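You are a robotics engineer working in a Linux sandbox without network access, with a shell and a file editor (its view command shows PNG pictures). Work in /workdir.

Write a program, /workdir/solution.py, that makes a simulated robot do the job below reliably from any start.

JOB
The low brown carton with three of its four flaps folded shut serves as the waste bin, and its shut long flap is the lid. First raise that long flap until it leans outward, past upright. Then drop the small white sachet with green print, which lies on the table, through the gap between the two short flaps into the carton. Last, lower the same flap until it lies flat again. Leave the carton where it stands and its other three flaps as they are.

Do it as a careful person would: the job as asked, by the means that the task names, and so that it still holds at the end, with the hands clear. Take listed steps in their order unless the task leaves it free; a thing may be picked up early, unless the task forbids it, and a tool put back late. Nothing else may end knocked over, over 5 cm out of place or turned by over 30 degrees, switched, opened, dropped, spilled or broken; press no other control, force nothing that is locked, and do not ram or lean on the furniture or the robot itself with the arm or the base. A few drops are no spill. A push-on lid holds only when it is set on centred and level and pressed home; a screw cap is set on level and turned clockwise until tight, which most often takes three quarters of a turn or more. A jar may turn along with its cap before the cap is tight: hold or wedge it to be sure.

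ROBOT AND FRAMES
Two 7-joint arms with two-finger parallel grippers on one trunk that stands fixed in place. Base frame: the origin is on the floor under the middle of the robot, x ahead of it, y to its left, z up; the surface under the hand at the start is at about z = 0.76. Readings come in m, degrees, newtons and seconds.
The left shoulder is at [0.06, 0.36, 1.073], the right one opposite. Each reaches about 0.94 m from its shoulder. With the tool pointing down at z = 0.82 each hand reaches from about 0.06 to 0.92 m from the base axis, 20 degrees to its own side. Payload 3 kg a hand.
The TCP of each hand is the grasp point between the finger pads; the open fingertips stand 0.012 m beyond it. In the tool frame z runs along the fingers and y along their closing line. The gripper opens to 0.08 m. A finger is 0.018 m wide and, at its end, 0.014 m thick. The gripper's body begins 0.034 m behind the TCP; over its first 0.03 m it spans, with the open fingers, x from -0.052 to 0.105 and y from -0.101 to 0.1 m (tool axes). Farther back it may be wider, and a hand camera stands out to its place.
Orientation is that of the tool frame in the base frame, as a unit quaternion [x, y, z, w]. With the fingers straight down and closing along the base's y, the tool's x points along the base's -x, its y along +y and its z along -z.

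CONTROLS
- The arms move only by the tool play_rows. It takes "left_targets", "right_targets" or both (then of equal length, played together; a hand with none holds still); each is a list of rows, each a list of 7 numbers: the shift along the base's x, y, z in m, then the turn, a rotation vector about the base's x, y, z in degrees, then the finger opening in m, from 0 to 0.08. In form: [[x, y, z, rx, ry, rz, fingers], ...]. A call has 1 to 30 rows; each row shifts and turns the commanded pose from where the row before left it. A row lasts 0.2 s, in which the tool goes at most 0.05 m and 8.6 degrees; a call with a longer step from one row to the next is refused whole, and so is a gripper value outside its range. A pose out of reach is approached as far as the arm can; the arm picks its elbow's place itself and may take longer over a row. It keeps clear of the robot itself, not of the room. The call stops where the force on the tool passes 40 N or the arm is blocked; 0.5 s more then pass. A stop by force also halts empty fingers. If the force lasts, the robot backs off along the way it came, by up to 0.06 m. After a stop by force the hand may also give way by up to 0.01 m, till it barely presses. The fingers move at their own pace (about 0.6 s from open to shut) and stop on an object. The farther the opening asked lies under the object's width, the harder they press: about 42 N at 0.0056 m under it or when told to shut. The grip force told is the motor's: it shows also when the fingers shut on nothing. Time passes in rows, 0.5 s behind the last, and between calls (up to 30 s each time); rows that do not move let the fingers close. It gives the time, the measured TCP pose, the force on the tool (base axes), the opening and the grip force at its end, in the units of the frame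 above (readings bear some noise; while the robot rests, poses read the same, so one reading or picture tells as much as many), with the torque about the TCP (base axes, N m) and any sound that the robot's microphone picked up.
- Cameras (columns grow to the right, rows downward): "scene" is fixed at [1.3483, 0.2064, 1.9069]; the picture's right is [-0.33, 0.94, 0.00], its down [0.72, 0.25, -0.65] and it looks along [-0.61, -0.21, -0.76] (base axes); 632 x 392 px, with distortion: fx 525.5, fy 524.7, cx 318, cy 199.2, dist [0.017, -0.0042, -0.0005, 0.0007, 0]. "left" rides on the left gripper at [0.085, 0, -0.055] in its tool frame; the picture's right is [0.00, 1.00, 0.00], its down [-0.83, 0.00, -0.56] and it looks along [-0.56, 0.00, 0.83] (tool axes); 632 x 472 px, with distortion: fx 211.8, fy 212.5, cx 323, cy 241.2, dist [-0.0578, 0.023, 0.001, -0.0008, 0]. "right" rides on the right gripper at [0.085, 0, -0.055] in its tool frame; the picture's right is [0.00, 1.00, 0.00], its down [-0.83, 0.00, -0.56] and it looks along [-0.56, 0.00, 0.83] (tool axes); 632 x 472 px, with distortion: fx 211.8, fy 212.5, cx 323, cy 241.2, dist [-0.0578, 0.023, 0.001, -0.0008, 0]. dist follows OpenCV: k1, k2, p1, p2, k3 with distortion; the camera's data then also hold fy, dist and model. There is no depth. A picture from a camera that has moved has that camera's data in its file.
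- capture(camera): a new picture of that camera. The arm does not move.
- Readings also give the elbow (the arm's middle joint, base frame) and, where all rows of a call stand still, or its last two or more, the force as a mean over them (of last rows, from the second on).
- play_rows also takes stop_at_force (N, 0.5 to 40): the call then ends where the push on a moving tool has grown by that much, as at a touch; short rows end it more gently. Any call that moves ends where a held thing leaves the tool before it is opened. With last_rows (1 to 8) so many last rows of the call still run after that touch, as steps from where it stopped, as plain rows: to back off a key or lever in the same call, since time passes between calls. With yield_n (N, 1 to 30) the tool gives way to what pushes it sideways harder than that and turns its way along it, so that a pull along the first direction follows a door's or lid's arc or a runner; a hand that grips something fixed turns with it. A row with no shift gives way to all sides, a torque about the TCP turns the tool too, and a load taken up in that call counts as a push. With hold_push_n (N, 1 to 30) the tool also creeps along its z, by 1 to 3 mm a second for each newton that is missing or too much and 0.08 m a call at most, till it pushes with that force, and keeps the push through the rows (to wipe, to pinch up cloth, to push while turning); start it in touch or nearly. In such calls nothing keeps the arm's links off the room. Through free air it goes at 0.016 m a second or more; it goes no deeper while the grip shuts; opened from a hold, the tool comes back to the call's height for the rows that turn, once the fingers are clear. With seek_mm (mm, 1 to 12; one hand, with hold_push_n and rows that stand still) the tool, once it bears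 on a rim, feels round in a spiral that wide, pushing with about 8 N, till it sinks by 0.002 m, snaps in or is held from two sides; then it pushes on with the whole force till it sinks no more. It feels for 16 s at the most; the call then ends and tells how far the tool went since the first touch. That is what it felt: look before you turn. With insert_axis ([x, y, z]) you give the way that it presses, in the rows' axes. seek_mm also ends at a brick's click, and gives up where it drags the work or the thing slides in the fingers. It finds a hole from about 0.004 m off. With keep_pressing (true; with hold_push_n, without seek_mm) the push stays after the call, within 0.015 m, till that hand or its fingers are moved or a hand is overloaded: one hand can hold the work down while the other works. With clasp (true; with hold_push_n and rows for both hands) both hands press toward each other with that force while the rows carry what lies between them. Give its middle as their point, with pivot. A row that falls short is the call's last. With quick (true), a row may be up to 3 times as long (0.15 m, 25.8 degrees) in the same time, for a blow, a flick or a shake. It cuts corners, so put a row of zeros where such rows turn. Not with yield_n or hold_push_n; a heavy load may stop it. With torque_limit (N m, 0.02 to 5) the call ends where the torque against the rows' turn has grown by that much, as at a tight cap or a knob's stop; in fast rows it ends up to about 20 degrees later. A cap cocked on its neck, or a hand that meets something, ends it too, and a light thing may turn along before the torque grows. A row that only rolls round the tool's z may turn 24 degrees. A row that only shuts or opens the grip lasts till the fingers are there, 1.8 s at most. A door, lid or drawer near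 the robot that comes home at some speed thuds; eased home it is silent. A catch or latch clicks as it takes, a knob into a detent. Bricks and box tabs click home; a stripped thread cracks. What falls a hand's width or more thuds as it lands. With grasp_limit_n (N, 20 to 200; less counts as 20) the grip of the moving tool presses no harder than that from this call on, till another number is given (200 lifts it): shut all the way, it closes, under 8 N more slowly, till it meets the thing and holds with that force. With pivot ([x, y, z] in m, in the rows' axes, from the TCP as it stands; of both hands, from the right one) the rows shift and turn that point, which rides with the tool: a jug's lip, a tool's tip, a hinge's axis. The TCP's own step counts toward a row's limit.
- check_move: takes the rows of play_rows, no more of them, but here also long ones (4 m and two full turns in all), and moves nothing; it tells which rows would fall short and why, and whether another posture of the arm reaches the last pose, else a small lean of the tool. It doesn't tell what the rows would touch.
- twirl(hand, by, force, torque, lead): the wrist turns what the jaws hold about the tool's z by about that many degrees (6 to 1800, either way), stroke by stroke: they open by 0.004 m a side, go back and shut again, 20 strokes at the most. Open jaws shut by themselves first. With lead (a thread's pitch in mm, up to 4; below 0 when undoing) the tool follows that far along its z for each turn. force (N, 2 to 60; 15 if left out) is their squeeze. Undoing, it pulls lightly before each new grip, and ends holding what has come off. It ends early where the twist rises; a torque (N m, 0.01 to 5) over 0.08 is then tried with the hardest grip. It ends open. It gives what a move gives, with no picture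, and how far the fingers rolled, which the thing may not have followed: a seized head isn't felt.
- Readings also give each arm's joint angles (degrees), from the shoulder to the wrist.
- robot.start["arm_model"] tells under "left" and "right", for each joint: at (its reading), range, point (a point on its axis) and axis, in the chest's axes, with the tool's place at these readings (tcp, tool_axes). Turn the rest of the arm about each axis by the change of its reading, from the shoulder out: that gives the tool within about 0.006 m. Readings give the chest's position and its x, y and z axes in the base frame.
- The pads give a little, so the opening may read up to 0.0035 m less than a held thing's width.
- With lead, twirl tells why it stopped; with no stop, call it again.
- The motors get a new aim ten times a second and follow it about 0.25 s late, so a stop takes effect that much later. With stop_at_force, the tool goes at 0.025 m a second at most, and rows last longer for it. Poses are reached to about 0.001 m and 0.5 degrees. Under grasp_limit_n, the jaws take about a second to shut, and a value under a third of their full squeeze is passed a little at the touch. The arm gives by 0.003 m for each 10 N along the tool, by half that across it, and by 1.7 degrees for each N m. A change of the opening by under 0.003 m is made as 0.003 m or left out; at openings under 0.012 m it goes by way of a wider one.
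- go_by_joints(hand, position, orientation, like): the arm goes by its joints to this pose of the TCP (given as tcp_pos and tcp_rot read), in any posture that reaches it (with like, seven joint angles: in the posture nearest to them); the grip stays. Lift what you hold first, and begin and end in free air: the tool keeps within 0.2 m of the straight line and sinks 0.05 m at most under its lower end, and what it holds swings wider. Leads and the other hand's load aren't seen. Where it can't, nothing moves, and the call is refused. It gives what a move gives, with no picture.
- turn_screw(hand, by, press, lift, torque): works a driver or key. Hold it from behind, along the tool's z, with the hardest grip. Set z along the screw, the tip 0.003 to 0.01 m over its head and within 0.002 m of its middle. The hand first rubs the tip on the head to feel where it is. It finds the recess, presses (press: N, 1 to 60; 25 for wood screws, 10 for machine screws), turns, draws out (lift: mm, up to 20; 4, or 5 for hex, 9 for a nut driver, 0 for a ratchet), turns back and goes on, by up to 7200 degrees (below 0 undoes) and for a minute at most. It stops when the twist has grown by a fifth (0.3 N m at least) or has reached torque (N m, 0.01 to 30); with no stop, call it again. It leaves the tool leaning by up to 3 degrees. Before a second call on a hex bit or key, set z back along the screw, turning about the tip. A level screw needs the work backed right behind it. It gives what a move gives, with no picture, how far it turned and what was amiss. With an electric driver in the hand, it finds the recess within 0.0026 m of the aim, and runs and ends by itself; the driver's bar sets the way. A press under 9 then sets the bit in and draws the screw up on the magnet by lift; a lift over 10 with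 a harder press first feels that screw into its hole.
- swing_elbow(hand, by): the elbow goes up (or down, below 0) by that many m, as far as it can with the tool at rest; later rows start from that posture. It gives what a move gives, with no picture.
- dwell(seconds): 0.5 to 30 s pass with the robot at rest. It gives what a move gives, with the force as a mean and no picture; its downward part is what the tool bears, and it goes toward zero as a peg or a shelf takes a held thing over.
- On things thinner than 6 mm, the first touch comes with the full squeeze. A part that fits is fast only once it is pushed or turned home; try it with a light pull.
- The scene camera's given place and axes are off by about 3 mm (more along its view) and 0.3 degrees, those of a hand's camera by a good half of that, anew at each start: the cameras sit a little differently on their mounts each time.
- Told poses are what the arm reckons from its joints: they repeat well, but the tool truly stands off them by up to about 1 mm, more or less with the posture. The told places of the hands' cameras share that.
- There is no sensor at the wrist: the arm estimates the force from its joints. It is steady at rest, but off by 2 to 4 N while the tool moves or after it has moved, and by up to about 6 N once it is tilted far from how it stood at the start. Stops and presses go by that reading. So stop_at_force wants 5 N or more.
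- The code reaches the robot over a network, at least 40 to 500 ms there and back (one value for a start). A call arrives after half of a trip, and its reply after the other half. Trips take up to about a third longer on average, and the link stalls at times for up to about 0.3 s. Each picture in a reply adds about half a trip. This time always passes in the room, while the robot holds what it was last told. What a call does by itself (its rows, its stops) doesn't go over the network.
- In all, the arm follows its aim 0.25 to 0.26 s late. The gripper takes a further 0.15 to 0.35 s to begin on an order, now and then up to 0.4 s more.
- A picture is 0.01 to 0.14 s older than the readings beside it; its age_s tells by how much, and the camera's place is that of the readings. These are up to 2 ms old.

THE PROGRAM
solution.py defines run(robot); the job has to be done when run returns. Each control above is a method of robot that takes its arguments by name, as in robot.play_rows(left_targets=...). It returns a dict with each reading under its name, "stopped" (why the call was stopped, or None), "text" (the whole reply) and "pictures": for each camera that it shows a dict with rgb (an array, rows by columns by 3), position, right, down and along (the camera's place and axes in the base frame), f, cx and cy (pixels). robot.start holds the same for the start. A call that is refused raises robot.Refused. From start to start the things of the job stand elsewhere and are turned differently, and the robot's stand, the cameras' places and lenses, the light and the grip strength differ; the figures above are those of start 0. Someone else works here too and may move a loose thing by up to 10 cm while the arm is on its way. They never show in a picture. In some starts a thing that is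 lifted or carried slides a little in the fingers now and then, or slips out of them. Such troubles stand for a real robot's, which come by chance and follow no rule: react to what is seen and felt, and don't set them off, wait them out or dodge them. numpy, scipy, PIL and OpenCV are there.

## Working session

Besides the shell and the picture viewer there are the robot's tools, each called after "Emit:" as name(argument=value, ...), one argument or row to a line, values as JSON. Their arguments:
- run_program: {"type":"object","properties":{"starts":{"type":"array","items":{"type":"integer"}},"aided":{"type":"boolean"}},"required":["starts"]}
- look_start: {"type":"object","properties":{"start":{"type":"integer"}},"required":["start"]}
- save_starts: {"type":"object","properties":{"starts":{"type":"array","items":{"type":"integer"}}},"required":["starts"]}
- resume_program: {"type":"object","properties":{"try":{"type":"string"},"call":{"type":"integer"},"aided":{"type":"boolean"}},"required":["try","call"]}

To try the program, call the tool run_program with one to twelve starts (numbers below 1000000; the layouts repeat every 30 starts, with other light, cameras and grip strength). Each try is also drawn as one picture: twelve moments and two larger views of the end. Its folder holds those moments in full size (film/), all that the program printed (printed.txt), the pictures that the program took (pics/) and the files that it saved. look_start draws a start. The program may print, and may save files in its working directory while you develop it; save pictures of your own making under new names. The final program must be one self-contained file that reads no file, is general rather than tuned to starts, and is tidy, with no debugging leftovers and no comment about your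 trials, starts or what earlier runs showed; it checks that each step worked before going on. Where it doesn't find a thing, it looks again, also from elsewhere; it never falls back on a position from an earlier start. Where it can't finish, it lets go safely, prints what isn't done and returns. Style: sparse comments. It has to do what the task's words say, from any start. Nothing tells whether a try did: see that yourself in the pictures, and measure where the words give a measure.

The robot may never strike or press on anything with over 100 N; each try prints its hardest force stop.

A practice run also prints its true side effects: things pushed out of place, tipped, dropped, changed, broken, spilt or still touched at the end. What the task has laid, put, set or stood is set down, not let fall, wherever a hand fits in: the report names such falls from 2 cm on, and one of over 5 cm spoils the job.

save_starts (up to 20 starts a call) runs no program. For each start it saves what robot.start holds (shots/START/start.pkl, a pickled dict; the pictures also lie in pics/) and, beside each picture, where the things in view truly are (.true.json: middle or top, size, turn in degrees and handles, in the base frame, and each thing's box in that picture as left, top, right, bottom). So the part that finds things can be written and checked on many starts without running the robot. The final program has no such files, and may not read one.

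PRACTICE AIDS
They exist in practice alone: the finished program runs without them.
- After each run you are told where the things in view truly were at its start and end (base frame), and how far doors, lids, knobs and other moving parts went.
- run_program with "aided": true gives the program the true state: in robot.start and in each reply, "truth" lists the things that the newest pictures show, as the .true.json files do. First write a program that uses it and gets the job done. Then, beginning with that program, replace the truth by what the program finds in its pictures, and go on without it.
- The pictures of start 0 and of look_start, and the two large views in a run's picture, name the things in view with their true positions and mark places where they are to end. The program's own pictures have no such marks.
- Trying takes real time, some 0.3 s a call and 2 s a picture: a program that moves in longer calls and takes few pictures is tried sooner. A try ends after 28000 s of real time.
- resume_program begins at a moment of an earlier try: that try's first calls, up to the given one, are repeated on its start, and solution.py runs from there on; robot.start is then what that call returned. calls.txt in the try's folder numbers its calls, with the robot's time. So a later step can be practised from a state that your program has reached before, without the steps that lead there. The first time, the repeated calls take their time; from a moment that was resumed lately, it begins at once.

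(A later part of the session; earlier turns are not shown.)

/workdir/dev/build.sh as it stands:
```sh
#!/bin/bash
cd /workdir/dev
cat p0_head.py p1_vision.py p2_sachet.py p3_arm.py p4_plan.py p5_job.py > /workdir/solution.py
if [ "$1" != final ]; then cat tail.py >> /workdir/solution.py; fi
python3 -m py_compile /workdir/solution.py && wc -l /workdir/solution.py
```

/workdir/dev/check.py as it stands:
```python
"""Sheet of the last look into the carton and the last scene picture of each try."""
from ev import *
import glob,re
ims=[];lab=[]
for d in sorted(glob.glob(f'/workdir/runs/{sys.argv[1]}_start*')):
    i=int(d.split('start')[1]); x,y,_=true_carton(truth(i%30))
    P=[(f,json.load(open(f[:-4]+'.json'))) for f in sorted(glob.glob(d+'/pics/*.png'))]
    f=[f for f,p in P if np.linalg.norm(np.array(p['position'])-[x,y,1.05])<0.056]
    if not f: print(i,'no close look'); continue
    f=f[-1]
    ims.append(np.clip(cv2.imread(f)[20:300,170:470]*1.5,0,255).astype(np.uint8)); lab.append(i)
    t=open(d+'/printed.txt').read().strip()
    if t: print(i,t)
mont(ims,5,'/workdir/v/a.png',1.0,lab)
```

Emit:
run_program(
  starts=[9135,9145,9133,9141,9143,9149,9139],
  aided=true,
)

```text
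start 9135: the program ran to its end; ended at 114 s after 56 calls; force stops 0; side effects: none; picture: runs/042_start9135/film.png
truly, at the start (base frame, m): small stock carton back flap middle [0.734, -0.102, 0.912], turned to -90.0 degrees (shut -90.0, open 60.0); fennel sachet middle [0.801, 0.142, 0.763]; small stock carton middle [0.665, -0.102, 0.833], turned -90.0 degrees; small stock carton front flap middle [0.469, -0.102, 0.946], turned to 60.0 degrees (shut -90.0, open 60.0); small stock carton right flap middle [0.665, -0.221, 0.907], turned to -90.0 degrees (shut -90.0, open 60.0); small stock carton left flap middle [0.665, 0.016, 0.907], turned to -90.0 degrees (shut -90.0, open 60.0); thin parcel tape roll middle [0.55, 0.25, 0.778], turned -90.0 degrees
truly, at the end (base frame, m): small stock carton back flap middle [0.734, -0.102, 0.912], turned to -90.0 degrees (shut -90.0, open 60.0); small stock carton middle [0.665, -0.102, 0.833], turned -90.0 degrees; small stock carton front flap middle [0.469, -0.102, 0.946], turned to 60.0 degrees (shut -90.0, open 60.0); small stock carton right flap middle [0.665, -0.221, 0.907], turned to -90.0 degrees (shut -90.0, open 60.0)
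truly, parts that move: small stock carton back flap turns from -90 (shut) to 60 (open) degrees: -90 at the start, -90 to 37.3 on the way, -90 at the end; small stock carton front flap turns from -90 (shut) to 60 (open) degrees: 60 at the start, 60 to 60 on the way, 60 at the end; small stock carton right flap turns from -90 (shut) to 60 (open) degrees: -90 at the start, -90 to -90 on the way, -90 at the end; small stock carton left flap turns from -90 (shut) to 60 (open) degrees: -90 at the start, -90 to -90 on the way, -90 at the end
[0.9, 0.56, None]

start 9145: the program ran to its end; ended at 125 s after 54 calls; force stops 0; side effects: none; picture: runs/042_start9145/film.png
truly, at the start (base frame, m): small stock carton back flap middle [0.737, -0.15, 0.912], turned to -90.0 degrees (shut -90.0, open 60.0); fennel sachet middle [0.801, 0.092, 0.763]; small stock carton middle [0.668, -0.146, 0.833], turned -93.0 degrees; small stock carton right flap middle [0.662, -0.264, 0.907], turned to -90.0 degrees (shut -90.0, open 60.0); small stock carton front flap middle [0.472, -0.135, 0.946], turned to 60.0 degrees (shut -90.0, open 60.0); small stock carton left flap middle [0.674, -0.028, 0.907], turned to -90.0 degrees (shut -90.0, open 60.0)
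truly, at the end (base frame, m): small stock carton back flap middle [0.737, -0.15, 0.912], turned to -90.0 degrees (shut -90.0, open 60.0); small stock carton middle [0.668, -0.146, 0.833], turned -93.0 degrees; small stock carton front flap middle [0.472, -0.135, 0.946], turned to 60.0 degrees (shut -90.0, open 60.0); small stock carton right flap middle [0.662, -0.264, 0.907], turned to -90.0 degrees (shut -90.0, open 60.0)
truly, parts that move: small stock carton back flap turns from -90 (shut) to 60 (open) degrees: -90 at the start, -90 to 36.3 on the way, -90 at the end; small stock carton right flap turns from -90 (shut) to 60 (open) degrees: -90 at the start, -90 to -90 on the way, -90 at the end; small stock carton front flap turns from -90 (shut) to 60 (open) degrees: 60 at the start, 60 to 60 on the way, 60 at the end; small stock carton left flap turns from -90 (shut) to 60 (open) degrees: -90 at the start, -90 to -90 on the way, -90 at the end
[0.86, 0.82, 0.7]

start 9133: the program ran to its end; ended at 109 s after 56 calls; force stops 0; side effects: none; picture: runs/042_start9133/film.png
truly, at the start (base frame, m): small stock carton back flap middle [0.516, -0.095, 0.912], turned to -90.0 degrees (shut -90.0, open 60.0); fennel sachet middle [0.701, 0.142, 0.763]; small stock carton middle [0.447, -0.102, 0.833], turned -84.0 degrees; small stock carton right flap middle [0.459, -0.22, 0.907], turned to -90.0 degrees (shut -90.0, open 60.0); small stock carton left flap middle [0.435, 0.016, 0.907], turned to -90.0 degrees (shut -90.0, open 60.0); small stock carton front flap middle [0.252, -0.122, 0.946], turned to 60.0 degrees (shut -90.0, open 60.0); narrow foam corner middle [0.714, -0.457, 0.822], turned 146.0 degrees
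truly, at the end (base frame, m): small stock carton back flap middle [0.516, -0.095, 0.912], turned to -90.0 degrees (shut -90.0, open 60.0); small stock carton middle [0.447, -0.102, 0.833], turned -84.0 degrees; small stock carton right flap middle [0.459, -0.22, 0.907], turned to -90.0 degrees (shut -90.0, open 60.0); small stock carton front flap middle [0.252, -0.122, 0.946], turned to 60.0 degrees (shut -90.0, open 60.0); small kraft card middle [0.654, 0.478, 0.852], turned -90.0 degrees
truly, parts that move: small stock carton back flap turns from -90 (shut) to 60 (open) degrees: -90 at the start, -90 to 36.2 on the way, -90 at the end; small stock carton right flap turns from -90 (shut) to 60 (open) degrees: -90 at the start, -90 to -90 on the way, -90 at the end; small stock carton left flap turns from -90 (shut) to 60 (open) degrees: -90 at the start, -90 to -90 on the way, -90 at the end; small stock carton front flap turns from -90 (shut) to 60 (open) degrees: 60 at the start, 60 to 60 on the way, 60 at the end
[0.91, 0.91, 0.53]

start 9141: the program ran to its end; ended at 105 s after 55 calls; force stops 0; side effects: none; picture: runs/042_start9141/film.png
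truly, at the start (base frame, m): small stock carton back flap middle [0.525, -0.088, 0.912], turned to -90.0 degrees (shut -90.0, open 60.0); fennel sachet middle [0.601, 0.142, 0.763]; small stock carton middle [0.456, -0.085, 0.833], turned -93.0 degrees; small stock carton right flap middle [0.451, -0.203, 0.907], turned to -90.0 degrees (shut -90.0, open 60.0); narrow foam corner middle [0.614, -0.457, 0.822], turned 146.0 degrees; small stock carton left flap middle [0.461, 0.033, 0.907], turned to -90.0 degrees (shut -90.0, open 60.0); foam offcut middle [0.693, -0.494, 0.799], turned -127.0 degrees
truly, at the end (base frame, m): small stock carton back flap middle [0.525, -0.088, 0.912], turned to -90.0 degrees (shut -90.0, open 60.0); small stock carton middle [0.456, -0.085, 0.833], turned -93.0 degrees; small stock carton right flap middle [0.451, -0.203, 0.907], turned to -90.0 degrees (shut -90.0, open 60.0); small kraft card middle [0.554, 0.479, 0.852], turned -90.0 degrees; medium kraft card middle [0.573, 0.494, 0.85], turned -81.0 degrees; medium kraft card middle [0.574, 0.496, 0.849], turned -79.0 degrees; medium kraft card middle [0.569, 0.496, 0.847], turned -82.0 degrees; medium kraft card middle [0.575, 0.498, 0.848], turned -85.0 degrees; medium kraft card middle [0.571, 0.499, 0.846], turned -79.0 degrees; medium kraft card middle [0.572, 0.494, 0.842], turned -82.0 degrees; medium kraft card middle [0.572, 0.5, 0.844], turned -83.0 degrees; medium kraft card middle [0.573, 0.497, 0.839], turned -80.0 degrees; medium kraft card middle [0.573, 0.499, 0.836], turned -84.0 degrees; medium kraft card middle [0.571, 0.497, 0.835], turned -82.0 degrees; foam corner middle [0.562, -0.653, 0.877], turned 162.0 degrees; medium card bundle middle [0.594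, 0.515, 0.826], turned -83.0 degrees
truly, parts that move: small stock carton back flap turns from -90 (shut) to 60 (open) degrees: -90 at the start, -90 to 36.3 on the way, -90 at the end; small stock carton right flap turns from -90 (shut) to 60 (open) degrees: -90 at the start, -90 to -90 on the way, -90 at the end; small stock carton left flap turns from -90 (shut) to 60 (open) degrees: -90 at the start, -90 to -90 on the way, -90 at the end; small stock carton front flap turns from -90 (shut) to 60 (open) degrees: 60 at the start, 60 to 60 on the way, 60 at the end
[1.09, 0.89, None]

start 9143: the program ran to its end; ended at 112 s after 56 calls; force stops 0; side effects: none; picture: runs/042_start9143/film.png
truly, at the start (base frame, m): small stock carton back flap middle [0.733, -0.069, 0.912], turned to -90.0 degrees (shut -90.0, open 60.0); fennel sachet middle [0.801, 0.192, 0.763]; small stock carton middle [0.664, -0.069, 0.833], turned -90.0 degrees; small stock carton right flap middle [0.664, -0.188, 0.907], turned to -90.0 degrees (shut -90.0, open 60.0); small stock carton front flap middle [0.468, -0.07, 0.946], turned to 60.0 degrees (shut -90.0, open 60.0); small stock carton left flap middle [0.664, 0.049, 0.907], turned to -90.0 degrees (shut -90.0, open 60.0)
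truly, at the end (base frame, m): small stock carton back flap middle [0.733, -0.069, 0.912], turned to -90.0 degrees (shut -90.0, open 60.0); small stock carton middle [0.664, -0.069, 0.833], turned -90.0 degrees; small stock carton front flap middle [0.468, -0.07, 0.946], turned to 60.0 degrees (shut -90.0, open 60.0)
truly, parts that move: small stock carton back flap turns from -90 (shut) to 60 (open) degrees: -90 at the start, -90 to 38.3 on the way, -90 at the end; small stock carton right flap turns from -90 (shut) to 60 (open) degrees: -90 at the start, -90 to -90 on the way, -90 at the end; small stock carton front flap turns from -90 (shut) to 60 (open) degrees: 60 at the start, 60 to 60 on the way, 60 at the end; small stock carton left flap turns from -90 (shut) to 60 (open) degrees: -90 at the start, -90 to -90 on the way, -90 at the end
[1.04, 0.73, None]

start 9149: the program ran to its end; ended at 132 s after 55 calls; force stops 0; side effects: none; picture: runs/042_start9149/film.png
truly, at the start (base frame, m): small stock carton back flap middle [0.66, 0.01, 0.912], turned to -90.0 degrees (shut -90.0, open 60.0); fennel sachet middle [0.801, 0.192, 0.763]; small stock carton middle [0.591, 0.014, 0.833], turned -94.0 degrees; small stock carton right flap middle [0.583, -0.104, 0.907], turned to -90.0 degrees (shut -90.0, open 60.0); small stock carton left flap middle [0.599, 0.132, 0.907], turned to -90.0 degrees (shut -90.0, open 60.0); small stock carton front flap middle [0.396, 0.027, 0.946], turned to 60.0 degrees (shut -90.0, open 60.0)
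truly, at the end (base frame, m): small stock carton back flap middle [0.66, 0.01, 0.912], turned to -90.0 degrees (shut -90.0, open 60.0); small stock carton middle [0.591, 0.014, 0.833], turned -94.0 degrees
truly, parts that move: small stock carton back flap turns from -90 (shut) to 60 (open) degrees: -90 at the start, -90 to 36.3 on the way, -90 at the end; small stock carton right flap turns from -90 (shut) to 60 (open) degrees: -90 at the start, -90 to -90 on the way, -90 at the end; small stock carton left flap turns from -90 (shut) to 60 (open) degrees: -90 at the start, -90 to -90 on the way, -90 at the end; small stock carton front flap turns from -90 (shut) to 60 (open) degrees: 60 at the start, 60 to 60 on the way, 60 at the end
[1.11, 0.85, 0.91]

start 9139: the program ran to its end; ended at 109 s after 56 calls; force stops 0; side effects: none; picture: runs/042_start9139/film.png
truly, at the start (base frame, m): small stock carton back flap middle [0.708, -0.179, 0.912], turned to -90.0 degrees (shut -90.0, open 60.0); fennel sachet middle [0.801, 0.092, 0.763]; small stock carton middle [0.639, -0.181, 0.833], turned -89.0 degrees; small stock carton front flap middle [0.443, -0.186, 0.946], turned to 60.0 degrees (shut -90.0, open 60.0); small stock carton right flap middle [0.642, -0.299, 0.907], turned to -90.0 degrees (shut -90.0, open 60.0); small stock carton left flap middle [0.636, -0.063, 0.907], turned to -90.0 degrees (shut -90.0, open 60.0)
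truly, at the end (base frame, m): small stock carton back flap middle [0.708, -0.179, 0.912], turned to -90.0 degrees (shut -90.0, open 60.0); small stock carton middle [0.639, -0.181, 0.833], turned -89.0 degrees; small stock carton front flap middle [0.443, -0.186, 0.946], turned to 60.0 degrees (shut -90.0, open 60.0); small stock carton right flap middle [0.642, -0.299, 0.907], turned to -90.0 degrees (shut -90.0, open 60.0)
truly, parts that move: small stock carton back flap turns from -90 (shut) to 60 (open) degrees: -90 at the start, -90 to 37.6 on the way, -90 at the end; small stock carton front flap turns from -90 (shut) to 60 (open) degrees: 60 at the start, 60 to 60 on the way, 60 at the end; small stock carton right flap turns from -90 (shut) to 60 (open) degrees: -90 at the start, -90 to -90 on the way, -90 at the end; small stock carton left flap turns from -90 (shut) to 60 (open) degrees: -90 at the start, -90 to -90 on the way, -90 at the end
[1.15, 1.12, 0.83]
```

```bash
cd /workdir/dev; ./build.sh final; md5sum ../solution.py final_v6.py
```

```text
1105 /workdir/solution.py
a826a11c17ae86eb2e303cc68cef5167  ../solution.py
a826a11c17ae86eb2e303cc68cef5167  final_v6.py
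```

Emit:
run_program(
  starts=[21001,21002,21003,21004,21005,21007,21015,21017,21022,21025],
)

```text
start 21001: the program ran to its end; ended at 116 s after 50 calls; force stops 0; side effects: none; picture: runs/043_start21001/film.png
truly, at the start (base frame, m): small stock carton back flap middle [0.684, -0.14, 0.912], turned to -90.0 degrees (shut -90.0, open 60.0); fennel sachet middle [0.801, 0.092, 0.763]; small stock carton middle [0.615, -0.138, 0.833], turned -92.0 degrees; small stock carton front flap middle [0.419, -0.132, 0.946], turned to 60.0 degrees (shut -90.0, open 60.0); small stock carton right flap middle [0.611, -0.257, 0.907], turned to -90.0 degrees (shut -90.0, open 60.0); small stock carton left flap middle [0.619, -0.02, 0.907], turned to -90.0 degrees (shut -90.0, open 60.0)
truly, at the end (base frame, m): small stock carton back flap middle [0.684, -0.14, 0.912], turned to -90.0 degrees (shut -90.0, open 60.0); small stock carton middle [0.615, -0.138, 0.833], turned -92.0 degrees; small stock carton front flap middle [0.419, -0.132, 0.946], turned to 60.0 degrees (shut -90.0, open 60.0); small stock carton right flap middle [0.611, -0.257, 0.907], turned to -90.0 degrees (shut -90.0, open 60.0)
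truly, parts that move: small stock carton back flap turns from -90 (shut) to 60 (open) degrees: -90 at the start, -90 to 36.4 on the way, -90 at the end; small stock carton front flap turns from -90 (shut) to 60 (open) degrees: 60 at the start, 60 to 60 on the way, 60 at the end; small stock carton right flap turns from -90 (shut) to 60 (open) degrees: -90 at the start, -90 to -90 on the way, -90 at the end; small stock carton left flap turns from -90 (shut) to 60 (open) degrees: -90 at the start, -90 to -90 on the way, -90 at the end

start 21002: the program ran to its end; ended at 104 s after 51 calls; force stops 0; side effects: none; picture: runs/043_start21002/film.png
truly, at the start (base frame, m): small stock carton back flap middle [0.657, -0.178, 0.912], turned to -90.0 degrees (shut -90.0, open 60.0); fennel sachet middle [0.751, 0.092, 0.763]; small stock carton middle [0.588, -0.171, 0.833], turned -95.0 degrees; small stock carton front flap middle [0.393, -0.153, 0.946], turned to 60.0 degrees (shut -90.0, open 60.0); small stock carton right flap middle [0.577, -0.289, 0.907], turned to -90.0 degrees (shut -90.0, open 60.0); small stock carton left flap middle [0.599, -0.053, 0.907], turned to -90.0 degrees (shut -90.0, open 60.0)
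truly, at the end (base frame, m): small stock carton back flap middle [0.657, -0.178, 0.912], turned to -90.0 degrees (shut -90.0, open 60.0); small stock carton middle [0.588, -0.171, 0.833], turned -95.0 degrees; small stock carton right flap middle [0.577, -0.289, 0.907], turned to -90.0 degrees (shut -90.0, open 60.0); small stock carton front flap middle [0.393, -0.153, 0.946], turned to 60.0 degrees (shut -90.0, open 60.0)
truly, parts that move: small stock carton back flap turns from -90 (shut) to 60 (open) degrees: -90 at the start, -90 to 36.8 on the way, -90 at the end; small stock carton front flap turns from -90 (shut) to 60 (open) degrees: 60 at the start, 60 to 60 on the way, 60 at the end; small stock carton right flap turns from -90 (shut) to 60 (open) degrees: -90 at the start, -90 to -90 on the way, -90 at the end; small stock carton left flap turns from -90 (shut) to 60 (open) degrees: -90 at the start, -90 to -90 on the way, -90 at the end

start 21003: the program ran to its end; ended at 109 s after 50 calls; force stops 0; side effects: none; picture: runs/043_start21003/film.png
truly, at the start (base frame, m): small stock carton back flap middle [0.687, -0.131, 0.912], turned to -90.0 degrees (shut -90.0, open 60.0); fennel sachet middle [0.751, 0.092, 0.763]; small stock carton middle [0.618, -0.131, 0.833], turned -90.0 degrees; small stock carton left flap middle [0.618, -0.013, 0.907], turned to -90.0 degrees (shut -90.0, open 60.0); small stock carton right flap middle [0.618, -0.249, 0.907], turned to -90.0 degrees (shut -90.0, open 60.0); small stock carton front flap middle [0.422, -0.131, 0.946], turned to 60.0 degrees (shut -90.0, open 60.0)
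truly, at the end (base frame, m): small stock carton back flap middle [0.687, -0.131, 0.912], turned to -90.0 degrees (shut -90.0, open 60.0); small stock carton middle [0.618, -0.131, 0.833], turned -90.0 degrees; small stock carton front flap middle [0.422, -0.131, 0.946], turned to 60.0 degrees (shut -90.0, open 60.0); small stock carton right flap middle [0.618, -0.249, 0.907], turned to -90.0 degrees (shut -90.0, open 60.0)
truly, parts that move: small stock carton back flap turns from -90 (shut) to 60 (open) degrees: -90 at the start, -90 to 35.3 on the way, -90 at the end; small stock carton left flap turns from -90 (shut) to 60 (open) degrees: -90 at the start, -90 to -90 on the way, -90 at the end; small stock carton right flap turns from -90 (shut) to 60 (open) degrees: -90 at the start, -90 to -90 on the way, -90 at the end; small stock carton front flap turns from -90 (shut) to 60 (open) degrees: 60 at the start, 60 to 60 on the way, 60 at the end

start 21004: the program ran to its end; ended at 100 s after 50 calls; force stops 0; side effects: none; picture: runs/043_start21004/film.png
truly, at the start (base frame, m): small stock carton back flap middle [0.695, -0.164, 0.912], turned to -90.0 degrees (shut -90.0, open 60.0); fennel sachet middle [0.801, 0.092, 0.763]; small stock carton middle [0.626, -0.16, 0.833], turned -93.0 degrees; small stock carton front flap middle [0.43, -0.148, 0.946], turned to 60.0 degrees (shut -90.0, open 60.0); small stock carton left flap middle [0.633, -0.042, 0.907], turned to -90.0 degrees (shut -90.0, open 60.0); small stock carton right flap middle [0.619, -0.278, 0.907], turned to -90.0 degrees (shut -90.0, open 60.0)
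truly, at the end (base frame, m): small stock carton back flap middle [0.695, -0.164, 0.912], turned to -90.0 degrees (shut -90.0, open 60.0); small stock carton middle [0.626, -0.16, 0.833], turned -93.0 degrees; small stock carton front flap middle [0.431, -0.148, 0.946], turned to 60.0 degrees (shut -90.0, open 60.0); small stock carton right flap middle [0.619, -0.278, 0.907], turned to -90.0 degrees (shut -90.0, open 60.0)
truly, parts that move: small stock carton back flap turns from -90 (shut) to 60 (open) degrees: -90 at the start, -90 to 36.1 on the way, -90 at the end; small stock carton front flap turns from -90 (shut) to 60 (open) degrees: 60 at the start, 60 to 60 on the way, 60 at the end; small stock carton left flap turns from -90 (shut) to 60 (open) degrees: -90 at the start, -90 to -90 on the way, -90 at the end; small stock carton right flap turns from -90 (shut) to 60 (open) degrees: -90 at the start, -90 to -90 on the way, -90 at the end

start 21005: the program ran to its end; ended at 103 s after 52 calls; force stops 0; side effects: none; picture: runs/043_start21005/film.png
truly, at the start (base frame, m): small stock carton back flap middle [0.621, -0.062, 0.912], turned to -90.0 degrees (shut -90.0, open 60.0); fennel sachet middle [0.801, 0.142, 0.763]; small stock carton middle [0.552, -0.069, 0.833], turned -84.0 degrees; small stock carton right flap middle [0.564, -0.187, 0.907], turned to -90.0 degrees (shut -90.0, open 60.0); small stock carton left flap middle [0.54, 0.049, 0.907], turned to -90.0 degrees (shut -90.0, open 60.0); small stock carton front flap middle [0.357, -0.089, 0.946], turned to 60.0 degrees (shut -90.0, open 60.0); thin parcel tape roll middle [0.55, 0.25, 0.778], turned -90.0 degrees
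truly, at the end (base frame, m): small stock carton back flap middle [0.621, -0.062, 0.912], turned to -90.0 degrees (shut -90.0, open 60.0); small stock carton middle [0.552, -0.069, 0.833], turned -84.0 degrees; small stock carton right flap middle [0.564, -0.187, 0.907], turned to -90.0 degrees (shut -90.0, open 60.0); small stock carton front flap middle [0.357, -0.089, 0.946], turned to 60.0 degrees (shut -90.0, open 60.0)
truly, parts that move: small stock carton back flap turns from -90 (shut) to 60 (open) degrees: -90 at the start, -90 to 37.8 on the way, -90 at the end; small stock carton right flap turns from -90 (shut) to 60 (open) degrees: -90 at the start, -90 to -90 on the way, -90 at the end; small stock carton left flap turns from -90 (shut) to 60 (open) degrees: -90 at the start, -90 to -90 on the way, -90 at the end; small stock carton front flap turns from -90 (shut) to 60 (open) degrees: 60 at the start, 60 to 60 on the way, 60 at the end

start 21007: the program ran to its end; ended at 113 s after 51 calls; force stops 0; side effects: none; picture: runs/043_start21007/film.png
truly, at the start (base frame, m): small stock carton back flap middle [0.617, -0.145, 0.912], turned to -90.0 degrees (shut -90.0, open 60.0); fennel sachet middle [0.701, 0.142, 0.763]; small stock carton middle [0.548, -0.146, 0.833], turned -89.0 degrees; small stock carton right flap middle [0.549, -0.265, 0.907], turned to -90.0 degrees (shut -90.0, open 60.0); small stock carton front flap middle [0.352, -0.148, 0.946], turned to 60.0 degrees (shut -90.0, open 60.0); small stock carton left flap middle [0.547, -0.028, 0.907], turned to -90.0 degrees (shut -90.0, open 60.0); narrow foam corner middle [0.714, -0.457, 0.822], turned 146.0 degrees
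truly, at the end (base frame, m): small stock carton back flap middle [0.617, -0.145, 0.912], turned to -90.0 degrees (shut -90.0, open 60.0); small stock carton middle [0.548, -0.146, 0.833], turned -89.0 degrees; small stock carton right flap middle [0.549, -0.265, 0.907], turned to -90.0 degrees (shut -90.0, open 60.0); small stock carton front flap middle [0.352, -0.148, 0.946], turned to 60.0 degrees (shut -90.0, open 60.0); small kraft card middle [0.654, 0.478, 0.852], turned -90.0 degrees
truly, parts that move: small stock carton back flap turns from -90 (shut) to 60 (open) degrees: -90 at the start, -90 to 36.8 on the way, -90 at the end; small stock carton right flap turns from -90 (shut) to 60 (open) degrees: -90 at the start, -90 to -90 on the way, -90 at the end; small stock carton front flap turns from -90 (shut) to 60 (open) degrees: 60 at the start, 60 to 60 on the way, 60 at the end; small stock carton left flap turns from -90 (shut) to 60 (open) degrees: -90 at the start, -90 to -90 on the way, -90 at the end

start 21015: the program ran to its end; ended at 99 s after 50 calls; force stops 0; side effects: none; picture: runs/043_start21015/film.png
truly, at the start (base frame, m): small stock carton back flap middle [0.734, -0.102, 0.912], turned to -90.0 degrees (shut -90.0, open 60.0); fennel sachet middle [0.801, 0.142, 0.763]; small stock carton middle [0.665, -0.102, 0.833], turned -90.0 degrees; small stock carton front flap middle [0.469, -0.102, 0.946], turned to 60.0 degrees (shut -90.0, open 60.0); small stock carton right flap middle [0.665, -0.22, 0.907], turned to -90.0 degrees (shut -90.0, open 60.0); small stock carton left flap middle [0.665, 0.016, 0.907], turned to -90.0 degrees (shut -90.0, open 60.0)
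truly, at the end (base frame, m): small stock carton back flap middle [0.734, -0.102, 0.912], turned to -90.0 degrees (shut -90.0, open 60.0); small stock carton middle [0.665, -0.102, 0.833], turned -90.0 degrees; small stock carton front flap middle [0.469, -0.102, 0.946], turned to 60.0 degrees (shut -90.0, open 60.0); small stock carton right flap middle [0.665, -0.22, 0.907], turned to -90.0 degrees (shut -90.0, open 60.0)
truly, parts that move: small stock carton back flap turns from -90 (shut) to 60 (open) degrees: -90 at the start, -90 to 35.7 on the way, -90 at the end; small stock carton front flap turns from -90 (shut) to 60 (open) degrees: 60 at the start, 60 to 60 on the way, 60 at the end; small stock carton right flap turns from -90 (shut) to 60 (open) degrees: -90 at the start, -90 to -90 on the way, -90 at the end; small stock carton left flap turns from -90 (shut) to 60 (open) degrees: -90 at the start, -90 to -90 on the way, -90 at the end

start 21017: the program ran to its end; ended at 96 s after 49 calls; force stops 0; side effects: none; picture: runs/043_start21017/film.png
truly, at the start (base frame, m): small stock carton back flap middle [0.651, 0.275, 0.912], turned to -90.0 degrees (shut -90.0, open 60.0); fennel sachet middle [0.501, 0.702, 0.763]; small stock carton middle [0.6, 0.229, 0.833], turned -48.0 degrees; small stock carton front flap middle [0.453, 0.099, 0.946], turned to 60.0 degrees (shut -90.0, open 60.0); small stock carton right flap middle [0.678, 0.141, 0.907], turned to -90.0 degrees (shut -90.0, open 60.0); small stock carton left flap middle [0.521, 0.318, 0.907], turned to -90.0 degrees (shut -90.0, open 60.0)
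truly, at the end (base frame, m): small stock carton back flap middle [0.651, 0.275, 0.912], turned to -90.0 degrees (shut -90.0, open 60.0); small stock carton middle [0.6, 0.229, 0.833], turned -48.0 degrees; small stock carton left flap middle [0.521, 0.318, 0.907], turned to -90.0 degrees (shut -90.0, open 60.0); small stock carton front flap middle [0.453, 0.099, 0.946], turned to 60.0 degrees (shut -90.0, open 60.0)
truly, parts that move: small stock carton back flap turns from -90 (shut) to 60 (open) degrees: -90 at the start, -90 to 34.6 on the way, -90 at the end; small stock carton front flap turns from -90 (shut) to 60 (open) degrees: 60 at the start, 60 to 60 on the way, 60 at the end; small stock carton right flap turns from -90 (shut) to 60 (open) degrees: -90 at the start, -90 to -90 on the way, -90 at the end; small stock carton left flap turns from -90 (shut) to 60 (open) degrees: -90 at the start, -90 to -90 on the way, -90 at the end

start 21022: the program ran to its end; ended at 116 s after 51 calls; force stops 0; side effects: none; picture: runs/043_start21022/film.png
truly, at the start (base frame, m): small stock carton back flap middle [0.672, -0.104, 0.912], turned to -90.0 degrees (shut -90.0, open 60.0); fennel sachet middle [0.801, 0.092, 0.763]; small stock carton middle [0.603, -0.105, 0.833], turned -89.0 degrees; small stock carton right flap middle [0.605, -0.224, 0.907], turned to -90.0 degrees (shut -90.0, open 60.0); small stock carton left flap middle [0.601, 0.013, 0.907], turned to -90.0 degrees (shut -90.0, open 60.0); small stock carton front flap middle [0.407, -0.109, 0.946], turned to 60.0 degrees (shut -90.0, open 60.0); thin parcel tape roll middle [0.55, 0.2, 0.778], turned -90.0 degrees; small kraft card middle [0.754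, 0.428, 0.852], turned -90.0 degrees; medium kraft card middle [0.773, 0.444, 0.85], turned -81.0 degrees; medium kraft card middle [0.774, 0.446, 0.849], turned -79.0 degrees; medium kraft card middle [0.775, 0.448, 0.848], turned -85.0 degrees; medium kraft card middle [0.772, 0.444, 0.842], turned -82.0 degrees; medium kraft card middle [0.771, 0.449, 0.846], turned -79.0 degrees
truly, at the end (base frame, m): small stock carton back flap middle [0.672, -0.104, 0.912], turned to -90.0 degrees (shut -90.0, open 60.0); small stock carton middle [0.603, -0.105, 0.833], turned -89.0 degrees; small stock carton right flap middle [0.605, -0.224, 0.907], turned to -90.0 degrees (shut -90.0, open 60.0); small stock carton front flap middle [0.407, -0.108, 0.946], turned to 60.0 degrees (shut -90.0, open 60.0)
truly, parts that move: small stock carton back flap turns from -90 (shut) to 60 (open) degrees: -90 at the start, -90 to 35.4 on the way, -90 at the end; small stock carton right flap turns from -90 (shut) to 60 (open) degrees: -90 at the start, -90 to -90 on the way, -90 at the end; small stock carton left flap turns from -90 (shut) to 60 (open) degrees: -90 at the start, -90 to -90 on the way, -90 at the end; small stock carton front flap turns from -90 (shut) to 60 (open) degrees: 60 at the start, 60 to 60 on the way, 60 at the end

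start 21025: the program ran to its end; ended at 99 s after 50 calls; force stops 0; side effects: none; picture: runs/043_start21025/film.png
truly, at the start (base frame, m): small stock carton back flap middle [0.737, -0.15, 0.912], turned to -90.0 degrees (shut -90.0, open 60.0); fennel sachet middle [0.801, 0.092, 0.763]; small stock carton middle [0.668, -0.146, 0.833], turned -93.0 degrees; small stock carton front flap middle [0.472, -0.135, 0.946], turned to 60.0 degrees (shut -90.0, open 60.0); small stock carton right flap middle [0.662, -0.264, 0.907], turned to -90.0 degrees (shut -90.0, open 60.0); small stock carton left flap middle [0.674, -0.028, 0.907], turned to -90.0 degrees (shut -90.0, open 60.0)
truly, at the end (base frame, m): small stock carton back flap middle [0.737, -0.15, 0.912], turned to -90.0 degrees (shut -90.0, open 60.0); small stock carton middle [0.668, -0.146, 0.833], turned -93.0 degrees; small stock carton front flap middle [0.472, -0.135, 0.946], turned to 60.0 degrees (shut -90.0, open 60.0); small stock carton right flap middle [0.662, -0.264, 0.907], turned to -90.0 degrees (shut -90.0, open 60.0)
truly, parts that move: small stock carton back flap turns from -90 (shut) to 60 (open) degrees: -90 at the start, -90 to 35.8 on the way, -90 at the end; small stock carton front flap turns from -90 (shut) to 60 (open) degrees: 60 at the start, 60 to 60 on the way, 60 at the end; small stock carton right flap turns from -90 (shut) to 60 (open) degrees: -90 at the start, -90 to -90 on the way, -90 at the end; small stock carton left flap turns from -90 (shut) to 60 (open) degrees: -90 at the start, -90 to -90 on the way, -90 at the end
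```

```bash
cd /workdir/dev; python3 check.py 043
```

```text
(no output)
```

View /workdir/v/a.png

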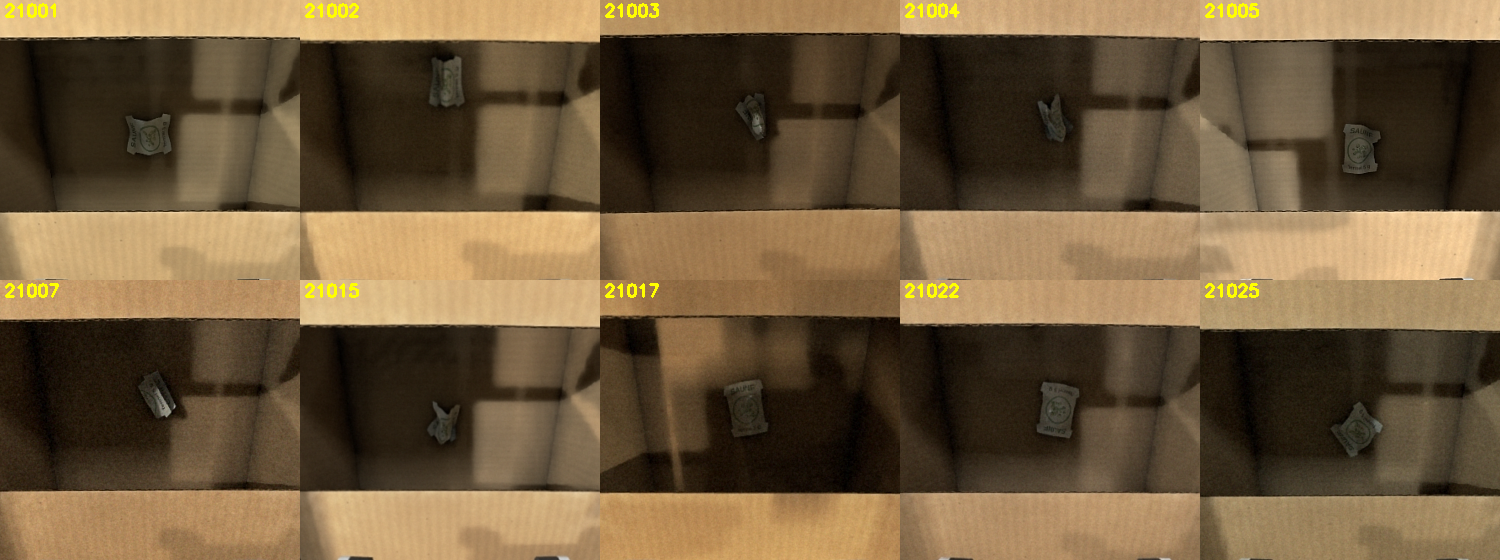

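Emit:
run_program(
  starts=[21000,21009,21014,21016,21018,21019,21020,21021,21023,21028],
)

```text
start 21000: the program ran to its end; ended at 110 s after 51 calls; force stops 0; side effects: none; picture: runs/044_start21000/film.png
truly, at the start (base frame, m): small stock carton back flap middle [0.669, -0.065, 0.912], turned to -90.0 degrees (shut -90.0, open 60.0); fennel sachet middle [0.801, 0.142, 0.763]; small stock carton middle [0.6, -0.072, 0.833], turned -84.0 degrees; small stock carton right flap middle [0.612, -0.19, 0.907], turned to -90.0 degrees (shut -90.0, open 60.0); small stock carton front flap middle [0.405, -0.092, 0.946], turned to 60.0 degrees (shut -90.0, open 60.0); small stock carton left flap middle [0.588, 0.046, 0.907], turned to -90.0 degrees (shut -90.0, open 60.0)
truly, at the end (base frame, m): small stock carton back flap middle [0.669, -0.065, 0.912], turned to -90.0 degrees (shut -90.0, open 60.0); small stock carton middle [0.6, -0.072, 0.833], turned -84.0 degrees; small stock carton front flap middle [0.405, -0.092, 0.946], turned to 60.0 degrees (shut -90.0, open 60.0); small stock carton right flap middle [0.612, -0.19, 0.907], turned to -90.0 degrees (shut -90.0, open 60.0)
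truly, parts that move: small stock carton back flap turns from -90 (shut) to 60 (open) degrees: -90 at the start, -90 to 35.8 on the way, -90 at the end; small stock carton right flap turns from -90 (shut) to 60 (open) degrees: -90 at the start, -90 to -90 on the way, -90 at the end; small stock carton front flap turns from -90 (shut) to 60 (open) degrees: 60 at the start, 60 to 60 on the way, 60 at the end; small stock carton left flap turns from -90 (shut) to 60 (open) degrees: -90 at the start, -90 to -90 on the way, -90 at the end

start 21009: the program ran to its end; ended at 100 s after 51 calls; force stops 0; side effects: none; picture: runs/044_start21009/film.png
truly, at the start (base frame, m): small stock carton back flap middle [0.656, -0.18, 0.912], turned to -90.0 degrees (shut -90.0, open 60.0); fennel sachet middle [0.801, 0.092, 0.763]; small stock carton middle [0.587, -0.177, 0.833], turned -92.0 degrees; small stock carton front flap middle [0.391, -0.169, 0.946], turned to 60.0 degrees (shut -90.0, open 60.0); small stock carton right flap middle [0.582, -0.295, 0.907], turned to -90.0 degrees (shut -90.0, open 60.0); small stock carton left flap middle [0.592, -0.059, 0.907], turned to -90.0 degrees (shut -90.0, open 60.0)
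truly, at the end (base frame, m): small stock carton back flap middle [0.656, -0.18, 0.912], turned to -90.0 degrees (shut -90.0, open 60.0); small stock carton middle [0.587, -0.177, 0.833], turned -92.0 degrees; small stock carton front flap middle [0.391, -0.17, 0.946], turned to 60.0 degrees (shut -90.0, open 60.0); small stock carton right flap middle [0.583, -0.295, 0.907], turned to -90.0 degrees (shut -90.0, open 60.0)
truly, parts that move: small stock carton back flap turns from -90 (shut) to 60 (open) degrees: -90 at the start, -90 to 36.3 on the way, -90 at the end; small stock carton front flap turns from -90 (shut) to 60 (open) degrees: 60 at the start, 60 to 60 on the way, 60 at the end; small stock carton right flap turns from -90 (shut) to 60 (open) degrees: -90 at the start, -90 to -90 on the way, -90 at the end; small stock carton left flap turns from -90 (shut) to 60 (open) degrees: -90 at the start, -90 to -90 on the way, -90 at the end

start 21014: the program ran to its end; ended at 101 s after 50 calls; force stops 0; side effects: none; picture: runs/044_start21014/film.png
truly, at the start (base frame, m): small stock carton back flap middle [0.715, -0.124, 0.912], turned to -90.0 degrees (shut -90.0, open 60.0); fennel sachet middle [0.801, 0.142, 0.763]; small stock carton middle [0.646, -0.125, 0.833], turned -90.0 degrees; small stock carton front flap middle [0.45, -0.127, 0.946], turned to 60.0 degrees (shut -90.0, open 60.0); small stock carton right flap middle [0.647, -0.243, 0.907], turned to -90.0 degrees (shut -90.0, open 60.0); small stock carton left flap middle [0.645, -0.007, 0.907], turned to -90.0 degrees (shut -90.0, open 60.0)
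truly, at the end (base frame, m): small stock carton back flap middle [0.715, -0.124, 0.912], turned to -90.0 degrees (shut -90.0, open 60.0); small stock carton middle [0.646, -0.125, 0.833], turned -89.0 degrees; small stock carton front flap middle [0.45, -0.127, 0.946], turned to 60.0 degrees (shut -90.0, open 60.0); small stock carton right flap middle [0.647, -0.243, 0.907], turned to -90.0 degrees (shut -90.0, open 60.0)
truly, parts that move: small stock carton back flap turns from -90 (shut) to 60 (open) degrees: -90 at the start, -90 to 36.3 on the way, -90 at the end; small stock carton front flap turns from -90 (shut) to 60 (open) degrees: 60 at the start, 60 to 60 on the way, 60 at the end; small stock carton right flap turns from -90 (shut) to 60 (open) degrees: -90 at the start, -90 to -90 on the way, -90 at the end; small stock carton left flap turns from -90 (shut) to 60 (open) degrees: -90 at the start, -90 to -90 on the way, -90 at the end

start 21016: the program ran to its end; ended at 112 s after 50 calls; force stops 0; side effects: none; picture: runs/044_start21016/film.png
truly, at the start (base frame, m): small stock carton back flap middle [0.681, -0.126, 0.912], turned to -90.0 degrees (shut -90.0, open 60.0); fennel sachet middle [0.751, 0.142, 0.763]; small stock carton middle [0.612, -0.124, 0.833], turned -92.0 degrees; small stock carton right flap middle [0.609, -0.242, 0.907], turned to -90.0 degrees (shut -90.0, open 60.0); small stock carton left flap middle [0.615, -0.006, 0.907], turned to -90.0 degrees (shut -90.0, open 60.0); small stock carton front flap middle [0.416, -0.119, 0.946], turned to 60.0 degrees (shut -90.0, open 60.0); narrow foam corner middle [0.764, -0.456, 0.822], turned 146.0 degrees; thin parcel tape roll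 middle [0.5, 0.25, 0.778], turned -90.0 degrees
truly, at the end (base frame, m): small stock carton back flap middle [0.681, -0.126, 0.912], turned to -90.0 degrees (shut -90.0, open 60.0); small stock carton middle [0.612, -0.124, 0.833], turned -92.0 degrees; small stock carton right flap middle [0.609, -0.242, 0.907], turned to -90.0 degrees (shut -90.0, open 60.0); small stock carton front flap middle [0.416, -0.119, 0.946], turned to 60.0 degrees (shut -90.0, open 60.0)
truly, parts that move: small stock carton back flap turns from -90 (shut) to 60 (open) degrees: -90 at the start, -90 to 36.3 on the way, -90 at the end; small stock carton right flap turns from -90 (shut) to 60 (open) degrees: -90 at the start, -90 to -90 on the way, -90 at the end; small stock carton left flap turns from -90 (shut) to 60 (open) degrees: -90 at the start, -90 to -90 on the way, -90 at the end; small stock carton front flap turns from -90 (shut) to 60 (open) degrees: 60 at the start, 60 to 60 on the way, 60 at the end

start 21018: the program ran to its end; ended at 100 s after 51 calls; force stops 0; side effects: none; picture: runs/044_start21018/film.png
truly, at the start (base frame, m): small stock carton back flap middle [0.679, -0.013, 0.912], turned to -90.0 degrees (shut -90.0, open 60.0); fennel sachet middle [0.801, 0.142, 0.763]; small stock carton middle [0.61, -0.009, 0.833], turned -93.0 degrees; small stock carton right flap middle [0.604, -0.127, 0.907], turned to -90.0 degrees (shut -90.0, open 60.0); small stock carton left flap middle [0.616, 0.109, 0.907], turned to -90.0 degrees (shut -90.0, open 60.0); small stock carton front flap middle [0.414, 0.0, 0.946], turned to 60.0 degrees (shut -90.0, open 60.0)
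truly, at the end (base frame, m): small stock carton back flap middle [0.679, -0.012, 0.912], turned to -90.0 degrees (shut -90.0, open 60.0); small stock carton middle [0.61, -0.009, 0.833], turned -93.0 degrees
truly, parts that move: small stock carton back flap turns from -90 (shut) to 60 (open) degrees: -90 at the start, -90 to 36.5 on the way, -90 at the end; small stock carton right flap turns from -90 (shut) to 60 (open) degrees: -90 at the start, -90 to -90 on the way, -90 at the end; small stock carton left flap turns from -90 (shut) to 60 (open) degrees: -90 at the start, -90 to -90 on the way, -90 at the end; small stock carton front flap turns from -90 (shut) to 60 (open) degrees: 60 at the start, 60 to 60 on the way, 60 at the end

start 21019: the program ran to its end; ended at 137 s after 57 calls; force stops 0; side effects: none; picture: runs/044_start21019/film.png
truly, at the start (base frame, m): small stock carton back flap middle [0.708, -0.179, 0.912], turned to -90.0 degrees (shut -90.0, open 60.0); fennel sachet middle [0.801, 0.092, 0.763]; small stock carton middle [0.639, -0.181, 0.833], turned -89.0 degrees; small stock carton front flap middle [0.443, -0.186, 0.946], turned to 60.0 degrees (shut -90.0, open 60.0); small stock carton right flap middle [0.642, -0.299, 0.907], turned to -90.0 degrees (shut -90.0, open 60.0); small stock carton left flap middle [0.636, -0.063, 0.907], turned to -90.0 degrees (shut -90.0, open 60.0)
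truly, at the end (base frame, m): small stock carton back flap middle [0.708, -0.179, 0.912], turned to -90.0 degrees (shut -90.0, open 60.0); small stock carton middle [0.639, -0.181, 0.833], turned -89.0 degrees; small stock carton front flap middle [0.443, -0.186, 0.946], turned to 60.0 degrees (shut -90.0, open 60.0); small stock carton right flap middle [0.642, -0.299, 0.907], turned to -90.0 degrees (shut -90.0, open 60.0)
truly, parts that move: small stock carton back flap turns from -90 (shut) to 60 (open) degrees: -90 at the start, -90 to 37.8 on the way, -90 at the end; small stock carton front flap turns from -90 (shut) to 60 (open) degrees: 60 at the start, 60 to 60 on the way, 60 at the end; small stock carton right flap turns from -90 (shut) to 60 (open) degrees: -90 at the start, -90 to -90 on the way, -90 at the end; small stock carton left flap turns from -90 (shut) to 60 (open) degrees: -90 at the start, -90 to -90 on the way, -90 at the end

start 21020: the program ran to its end; ended at 100 s after 50 calls; force stops 0; side effects: none; picture: runs/044_start21020/film.png
truly, at the start (base frame, m): small stock carton back flap middle [0.689, -0.057, 0.912], turned to -90.0 degrees (shut -90.0, open 60.0); fennel sachet middle [0.801, 0.192, 0.763]; small stock carton middle [0.62, -0.056, 0.833], turned -91.0 degrees; small stock carton right flap middle [0.618, -0.174, 0.907], turned to -90.0 degrees (shut -90.0, open 60.0); small stock carton left flap middle [0.622, 0.062, 0.907], turned to -90.0 degrees (shut -90.0, open 60.0); small stock carton front flap middle [0.424, -0.053, 0.946], turned to 60.0 degrees (shut -90.0, open 60.0); thin parcel tape roll middle [0.55, 0.3, 0.778], turned -90.0 degrees
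truly, at the end (base frame, m): small stock carton back flap middle [0.689, -0.057, 0.912], turned to -90.0 degrees (shut -90.0, open 60.0); small stock carton middle [0.62, -0.056, 0.833], turned -91.0 degrees; small stock carton right flap middle [0.618, -0.174, 0.907], turned to -90.0 degrees (shut -90.0, open 60.0)
truly, parts that move: small stock carton back flap turns from -90 (shut) to 60 (open) degrees: -90 at the start, -90 to 36.8 on the way, -90 at the end; small stock carton right flap turns from -90 (shut) to 60 (open) degrees: -90 at the start, -90 to -90 on the way, -90 at the end; small stock carton left flap turns from -90 (shut) to 60 (open) degrees: -90 at the start, -90 to -90 on the way, -90 at the end; small stock carton front flap turns from -90 (shut) to 60 (open) degrees: 60 at the start, 60 to 60 on the way, 60 at the end

start 21021: the program ran to its end; ended at 97 s after 50 calls; force stops 0; side effects: none; picture: runs/044_start21021/film.png
truly, at the start (base frame, m): small stock carton back flap middle [0.525, -0.088, 0.912], turned to -90.0 degrees (shut -90.0, open 60.0); fennel sachet middle [0.601, 0.142, 0.763]; small stock carton middle [0.456, -0.085, 0.833], turned -93.0 degrees; small stock carton left flap middle [0.461, 0.033, 0.907], turned to -90.0 degrees (shut -90.0, open 60.0); small stock carton right flap middle [0.451, -0.203, 0.907], turned to -90.0 degrees (shut -90.0, open 60.0); small stock carton front flap middle [0.26, -0.076, 0.946], turned to 60.0 degrees (shut -90.0, open 60.0); thin parcel tape roll middle [0.35, 0.25, 0.778], turned -90.0 degrees
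truly, at the end (base frame, m): small stock carton back flap middle [0.525, -0.088, 0.912], turned to -90.0 degrees (shut -90.0, open 60.0); small stock carton middle [0.456, -0.085, 0.833], turned -93.0 degrees; small stock carton right flap middle [0.451, -0.203, 0.907], turned to -90.0 degrees (shut -90.0, open 60.0); small kraft card middle [0.554, 0.479, 0.852], turned -90.0 degrees; medium kraft card middle [0.573, 0.494, 0.85], turned -81.0 degrees; medium kraft card middle [0.574, 0.496, 0.849], turned -79.0 degrees; medium kraft card middle [0.569, 0.496, 0.847], turned -82.0 degrees; medium kraft card middle [0.575, 0.498, 0.848], turned -85.0 degrees; medium kraft card middle [0.571, 0.499, 0.846], turned -79.0 degrees; medium kraft card middle [0.572, 0.5, 0.844], turned -83.0 degrees; foam corner middle [0.562, -0.653, 0.877], turned 162.0 degrees; medium card bundle middle [0.594, 0.515, 0.826], turned -83.0 degrees; narrow foam corner middle [0.614, -0.457, 0.822], turned 146.0 degrees
truly, parts that move: small stock carton back flap turns from -90 (shut) to 60 (open) degrees: -90 at the start, -90 to 37.1 on the way, -90 at the end; small stock carton left flap turns from -90 (shut) to 60 (open) degrees: -90 at the start, -90 to -90 on the way, -90 at the end; small stock carton right flap turns from -90 (shut) to 60 (open) degrees: -90 at the start, -90 to -90 on the way, -90 at the end; small stock carton front flap turns from -90 (shut) to 60 (open) degrees: 60 at the start, 60 to 60 on the way, 60 at the end

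start 21023: the program ran to its end; ended at 118 s after 50 calls; force stops 0; side effects: none; picture: runs/044_start21023/film.png
truly, at the start (base frame, m): small stock carton back flap middle [0.733, -0.069, 0.912], turned to -90.0 degrees (shut -90.0, open 60.0); fennel sachet middle [0.801, 0.192, 0.763]; small stock carton middle [0.664, -0.069, 0.833], turned -90.0 degrees; small stock carton right flap middle [0.664, -0.187, 0.907], turned to -90.0 degrees (shut -90.0, open 60.0); small stock carton front flap middle [0.468, -0.07, 0.946], turned to 60.0 degrees (shut -90.0, open 60.0); small stock carton left flap middle [0.664, 0.049, 0.907], turned to -90.0 degrees (shut -90.0, open 60.0)
truly, at the end (base frame, m): small stock carton back flap middle [0.733, -0.069, 0.912], turned to -90.0 degrees (shut -90.0, open 60.0); small stock carton middle [0.664, -0.069, 0.833], turned -90.0 degrees; small stock carton front flap middle [0.468, -0.07, 0.946], turned to 60.0 degrees (shut -90.0, open 60.0)
truly, parts that move: small stock carton back flap turns from -90 (shut) to 60 (open) degrees: -90 at the start, -90 to 36.2 on the way, -90 at the end; small stock carton right flap turns from -90 (shut) to 60 (open) degrees: -90 at the start, -90 to -90 on the way, -90 at the end; small stock carton front flap turns from -90 (shut) to 60 (open) degrees: 60 at the start, 60 to 60 on the way, 60 at the end; small stock carton left flap turns from -90 (shut) to 60 (open) degrees: -90 at the start, -90 to -90 on the way, -90 at the end

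start 21028: the program ran to its end; ended at 107 s after 50 calls; force stops 0; side effects: none; picture: runs/044_start21028/film.png
truly, at the start (base frame, m): small stock carton back flap middle [0.686, -0.145, 0.912], turned to -90.0 degrees (shut -90.0, open 60.0); fennel sachet middle [0.801, 0.142, 0.763]; small stock carton middle [0.617, -0.145, 0.833], turned -90.0 degrees; small stock carton front flap middle [0.421, -0.144, 0.946], turned to 60.0 degrees (shut -90.0, open 60.0); small stock carton right flap middle [0.617, -0.263, 0.907], turned to -90.0 degrees (shut -90.0, open 60.0); small stock carton left flap middle [0.617, -0.027, 0.907], turned to -90.0 degrees (shut -90.0, open 60.0)
truly, at the end (base frame, m): small stock carton back flap middle [0.686, -0.145, 0.912], turned to -90.0 degrees (shut -90.0, open 60.0); fennel sachet middle [0.658, -0.089, 0.779]; small stock carton middle [0.617, -0.145, 0.833], turned -90.0 degrees; small stock carton front flap middle [0.421, -0.144, 0.946], turned to 60.0 degrees (shut -90.0, open 60.0); small stock carton right flap middle [0.617, -0.263, 0.907], turned to -90.0 degrees (shut -90.0, open 60.0)
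truly, parts that move: small stock carton back flap turns from -90 (shut) to 60 (open) degrees: -90 at the start, -90 to 37.3 on the way, -90 at the end; small stock carton front flap turns from -90 (shut) to 60 (open) degrees: 60 at the start, 60 to 60 on the way, 60 at the end; small stock carton right flap turns from -90 (shut) to 60 (open) degrees: -90 at the start, -90 to -90 on the way, -90 at the end; small stock carton left flap turns from -90 (shut) to 60 (open) degrees: -90 at the start, -90 to -90 on the way, -90 at the end
```

```bash
cd /workdir/dev; python3 check.py 044; cd ../runs/044_start21019; ls pics/*.png | sed 's/.*pics.//;s/.png//' | tr '\n' ' '; python3 - <<'E'
import cv2, numpy as np, glob, os
F=sorted(glob.glob('pics/*.png'))
k=[i for i,f in enumerate(F) if 'scene' in f and 36<int(os.path.basename(f)[:3])<46][0]
F=F[k+1:k+5]
ims=[cv2.resize(cv2.imread(f),(421,315),interpolation=cv2.INTER_AREA) for f in F]
for im,n in zip(ims,F):
    cv2.putText(im,n[5:-4],(5,25),0,0.7,(0,255,255),2)
g=(255*(np.hstack(ims)/255.)**0.65).astype(np.uint8)
cv2.imwrite('/workdir/v/b.png',g)
E
```

```text
000_left 000_right 000_scene 004_scene 005_right 006_left 009_right 010_scene 018_scene 019_right 020_left 023_left 024_scene 026_left 027_scene 030_left 041_left 042_scene 046_left 049_left 052_left 056_left 061_right 064_right 065_scene 073_scene 074_right 075_left 
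```

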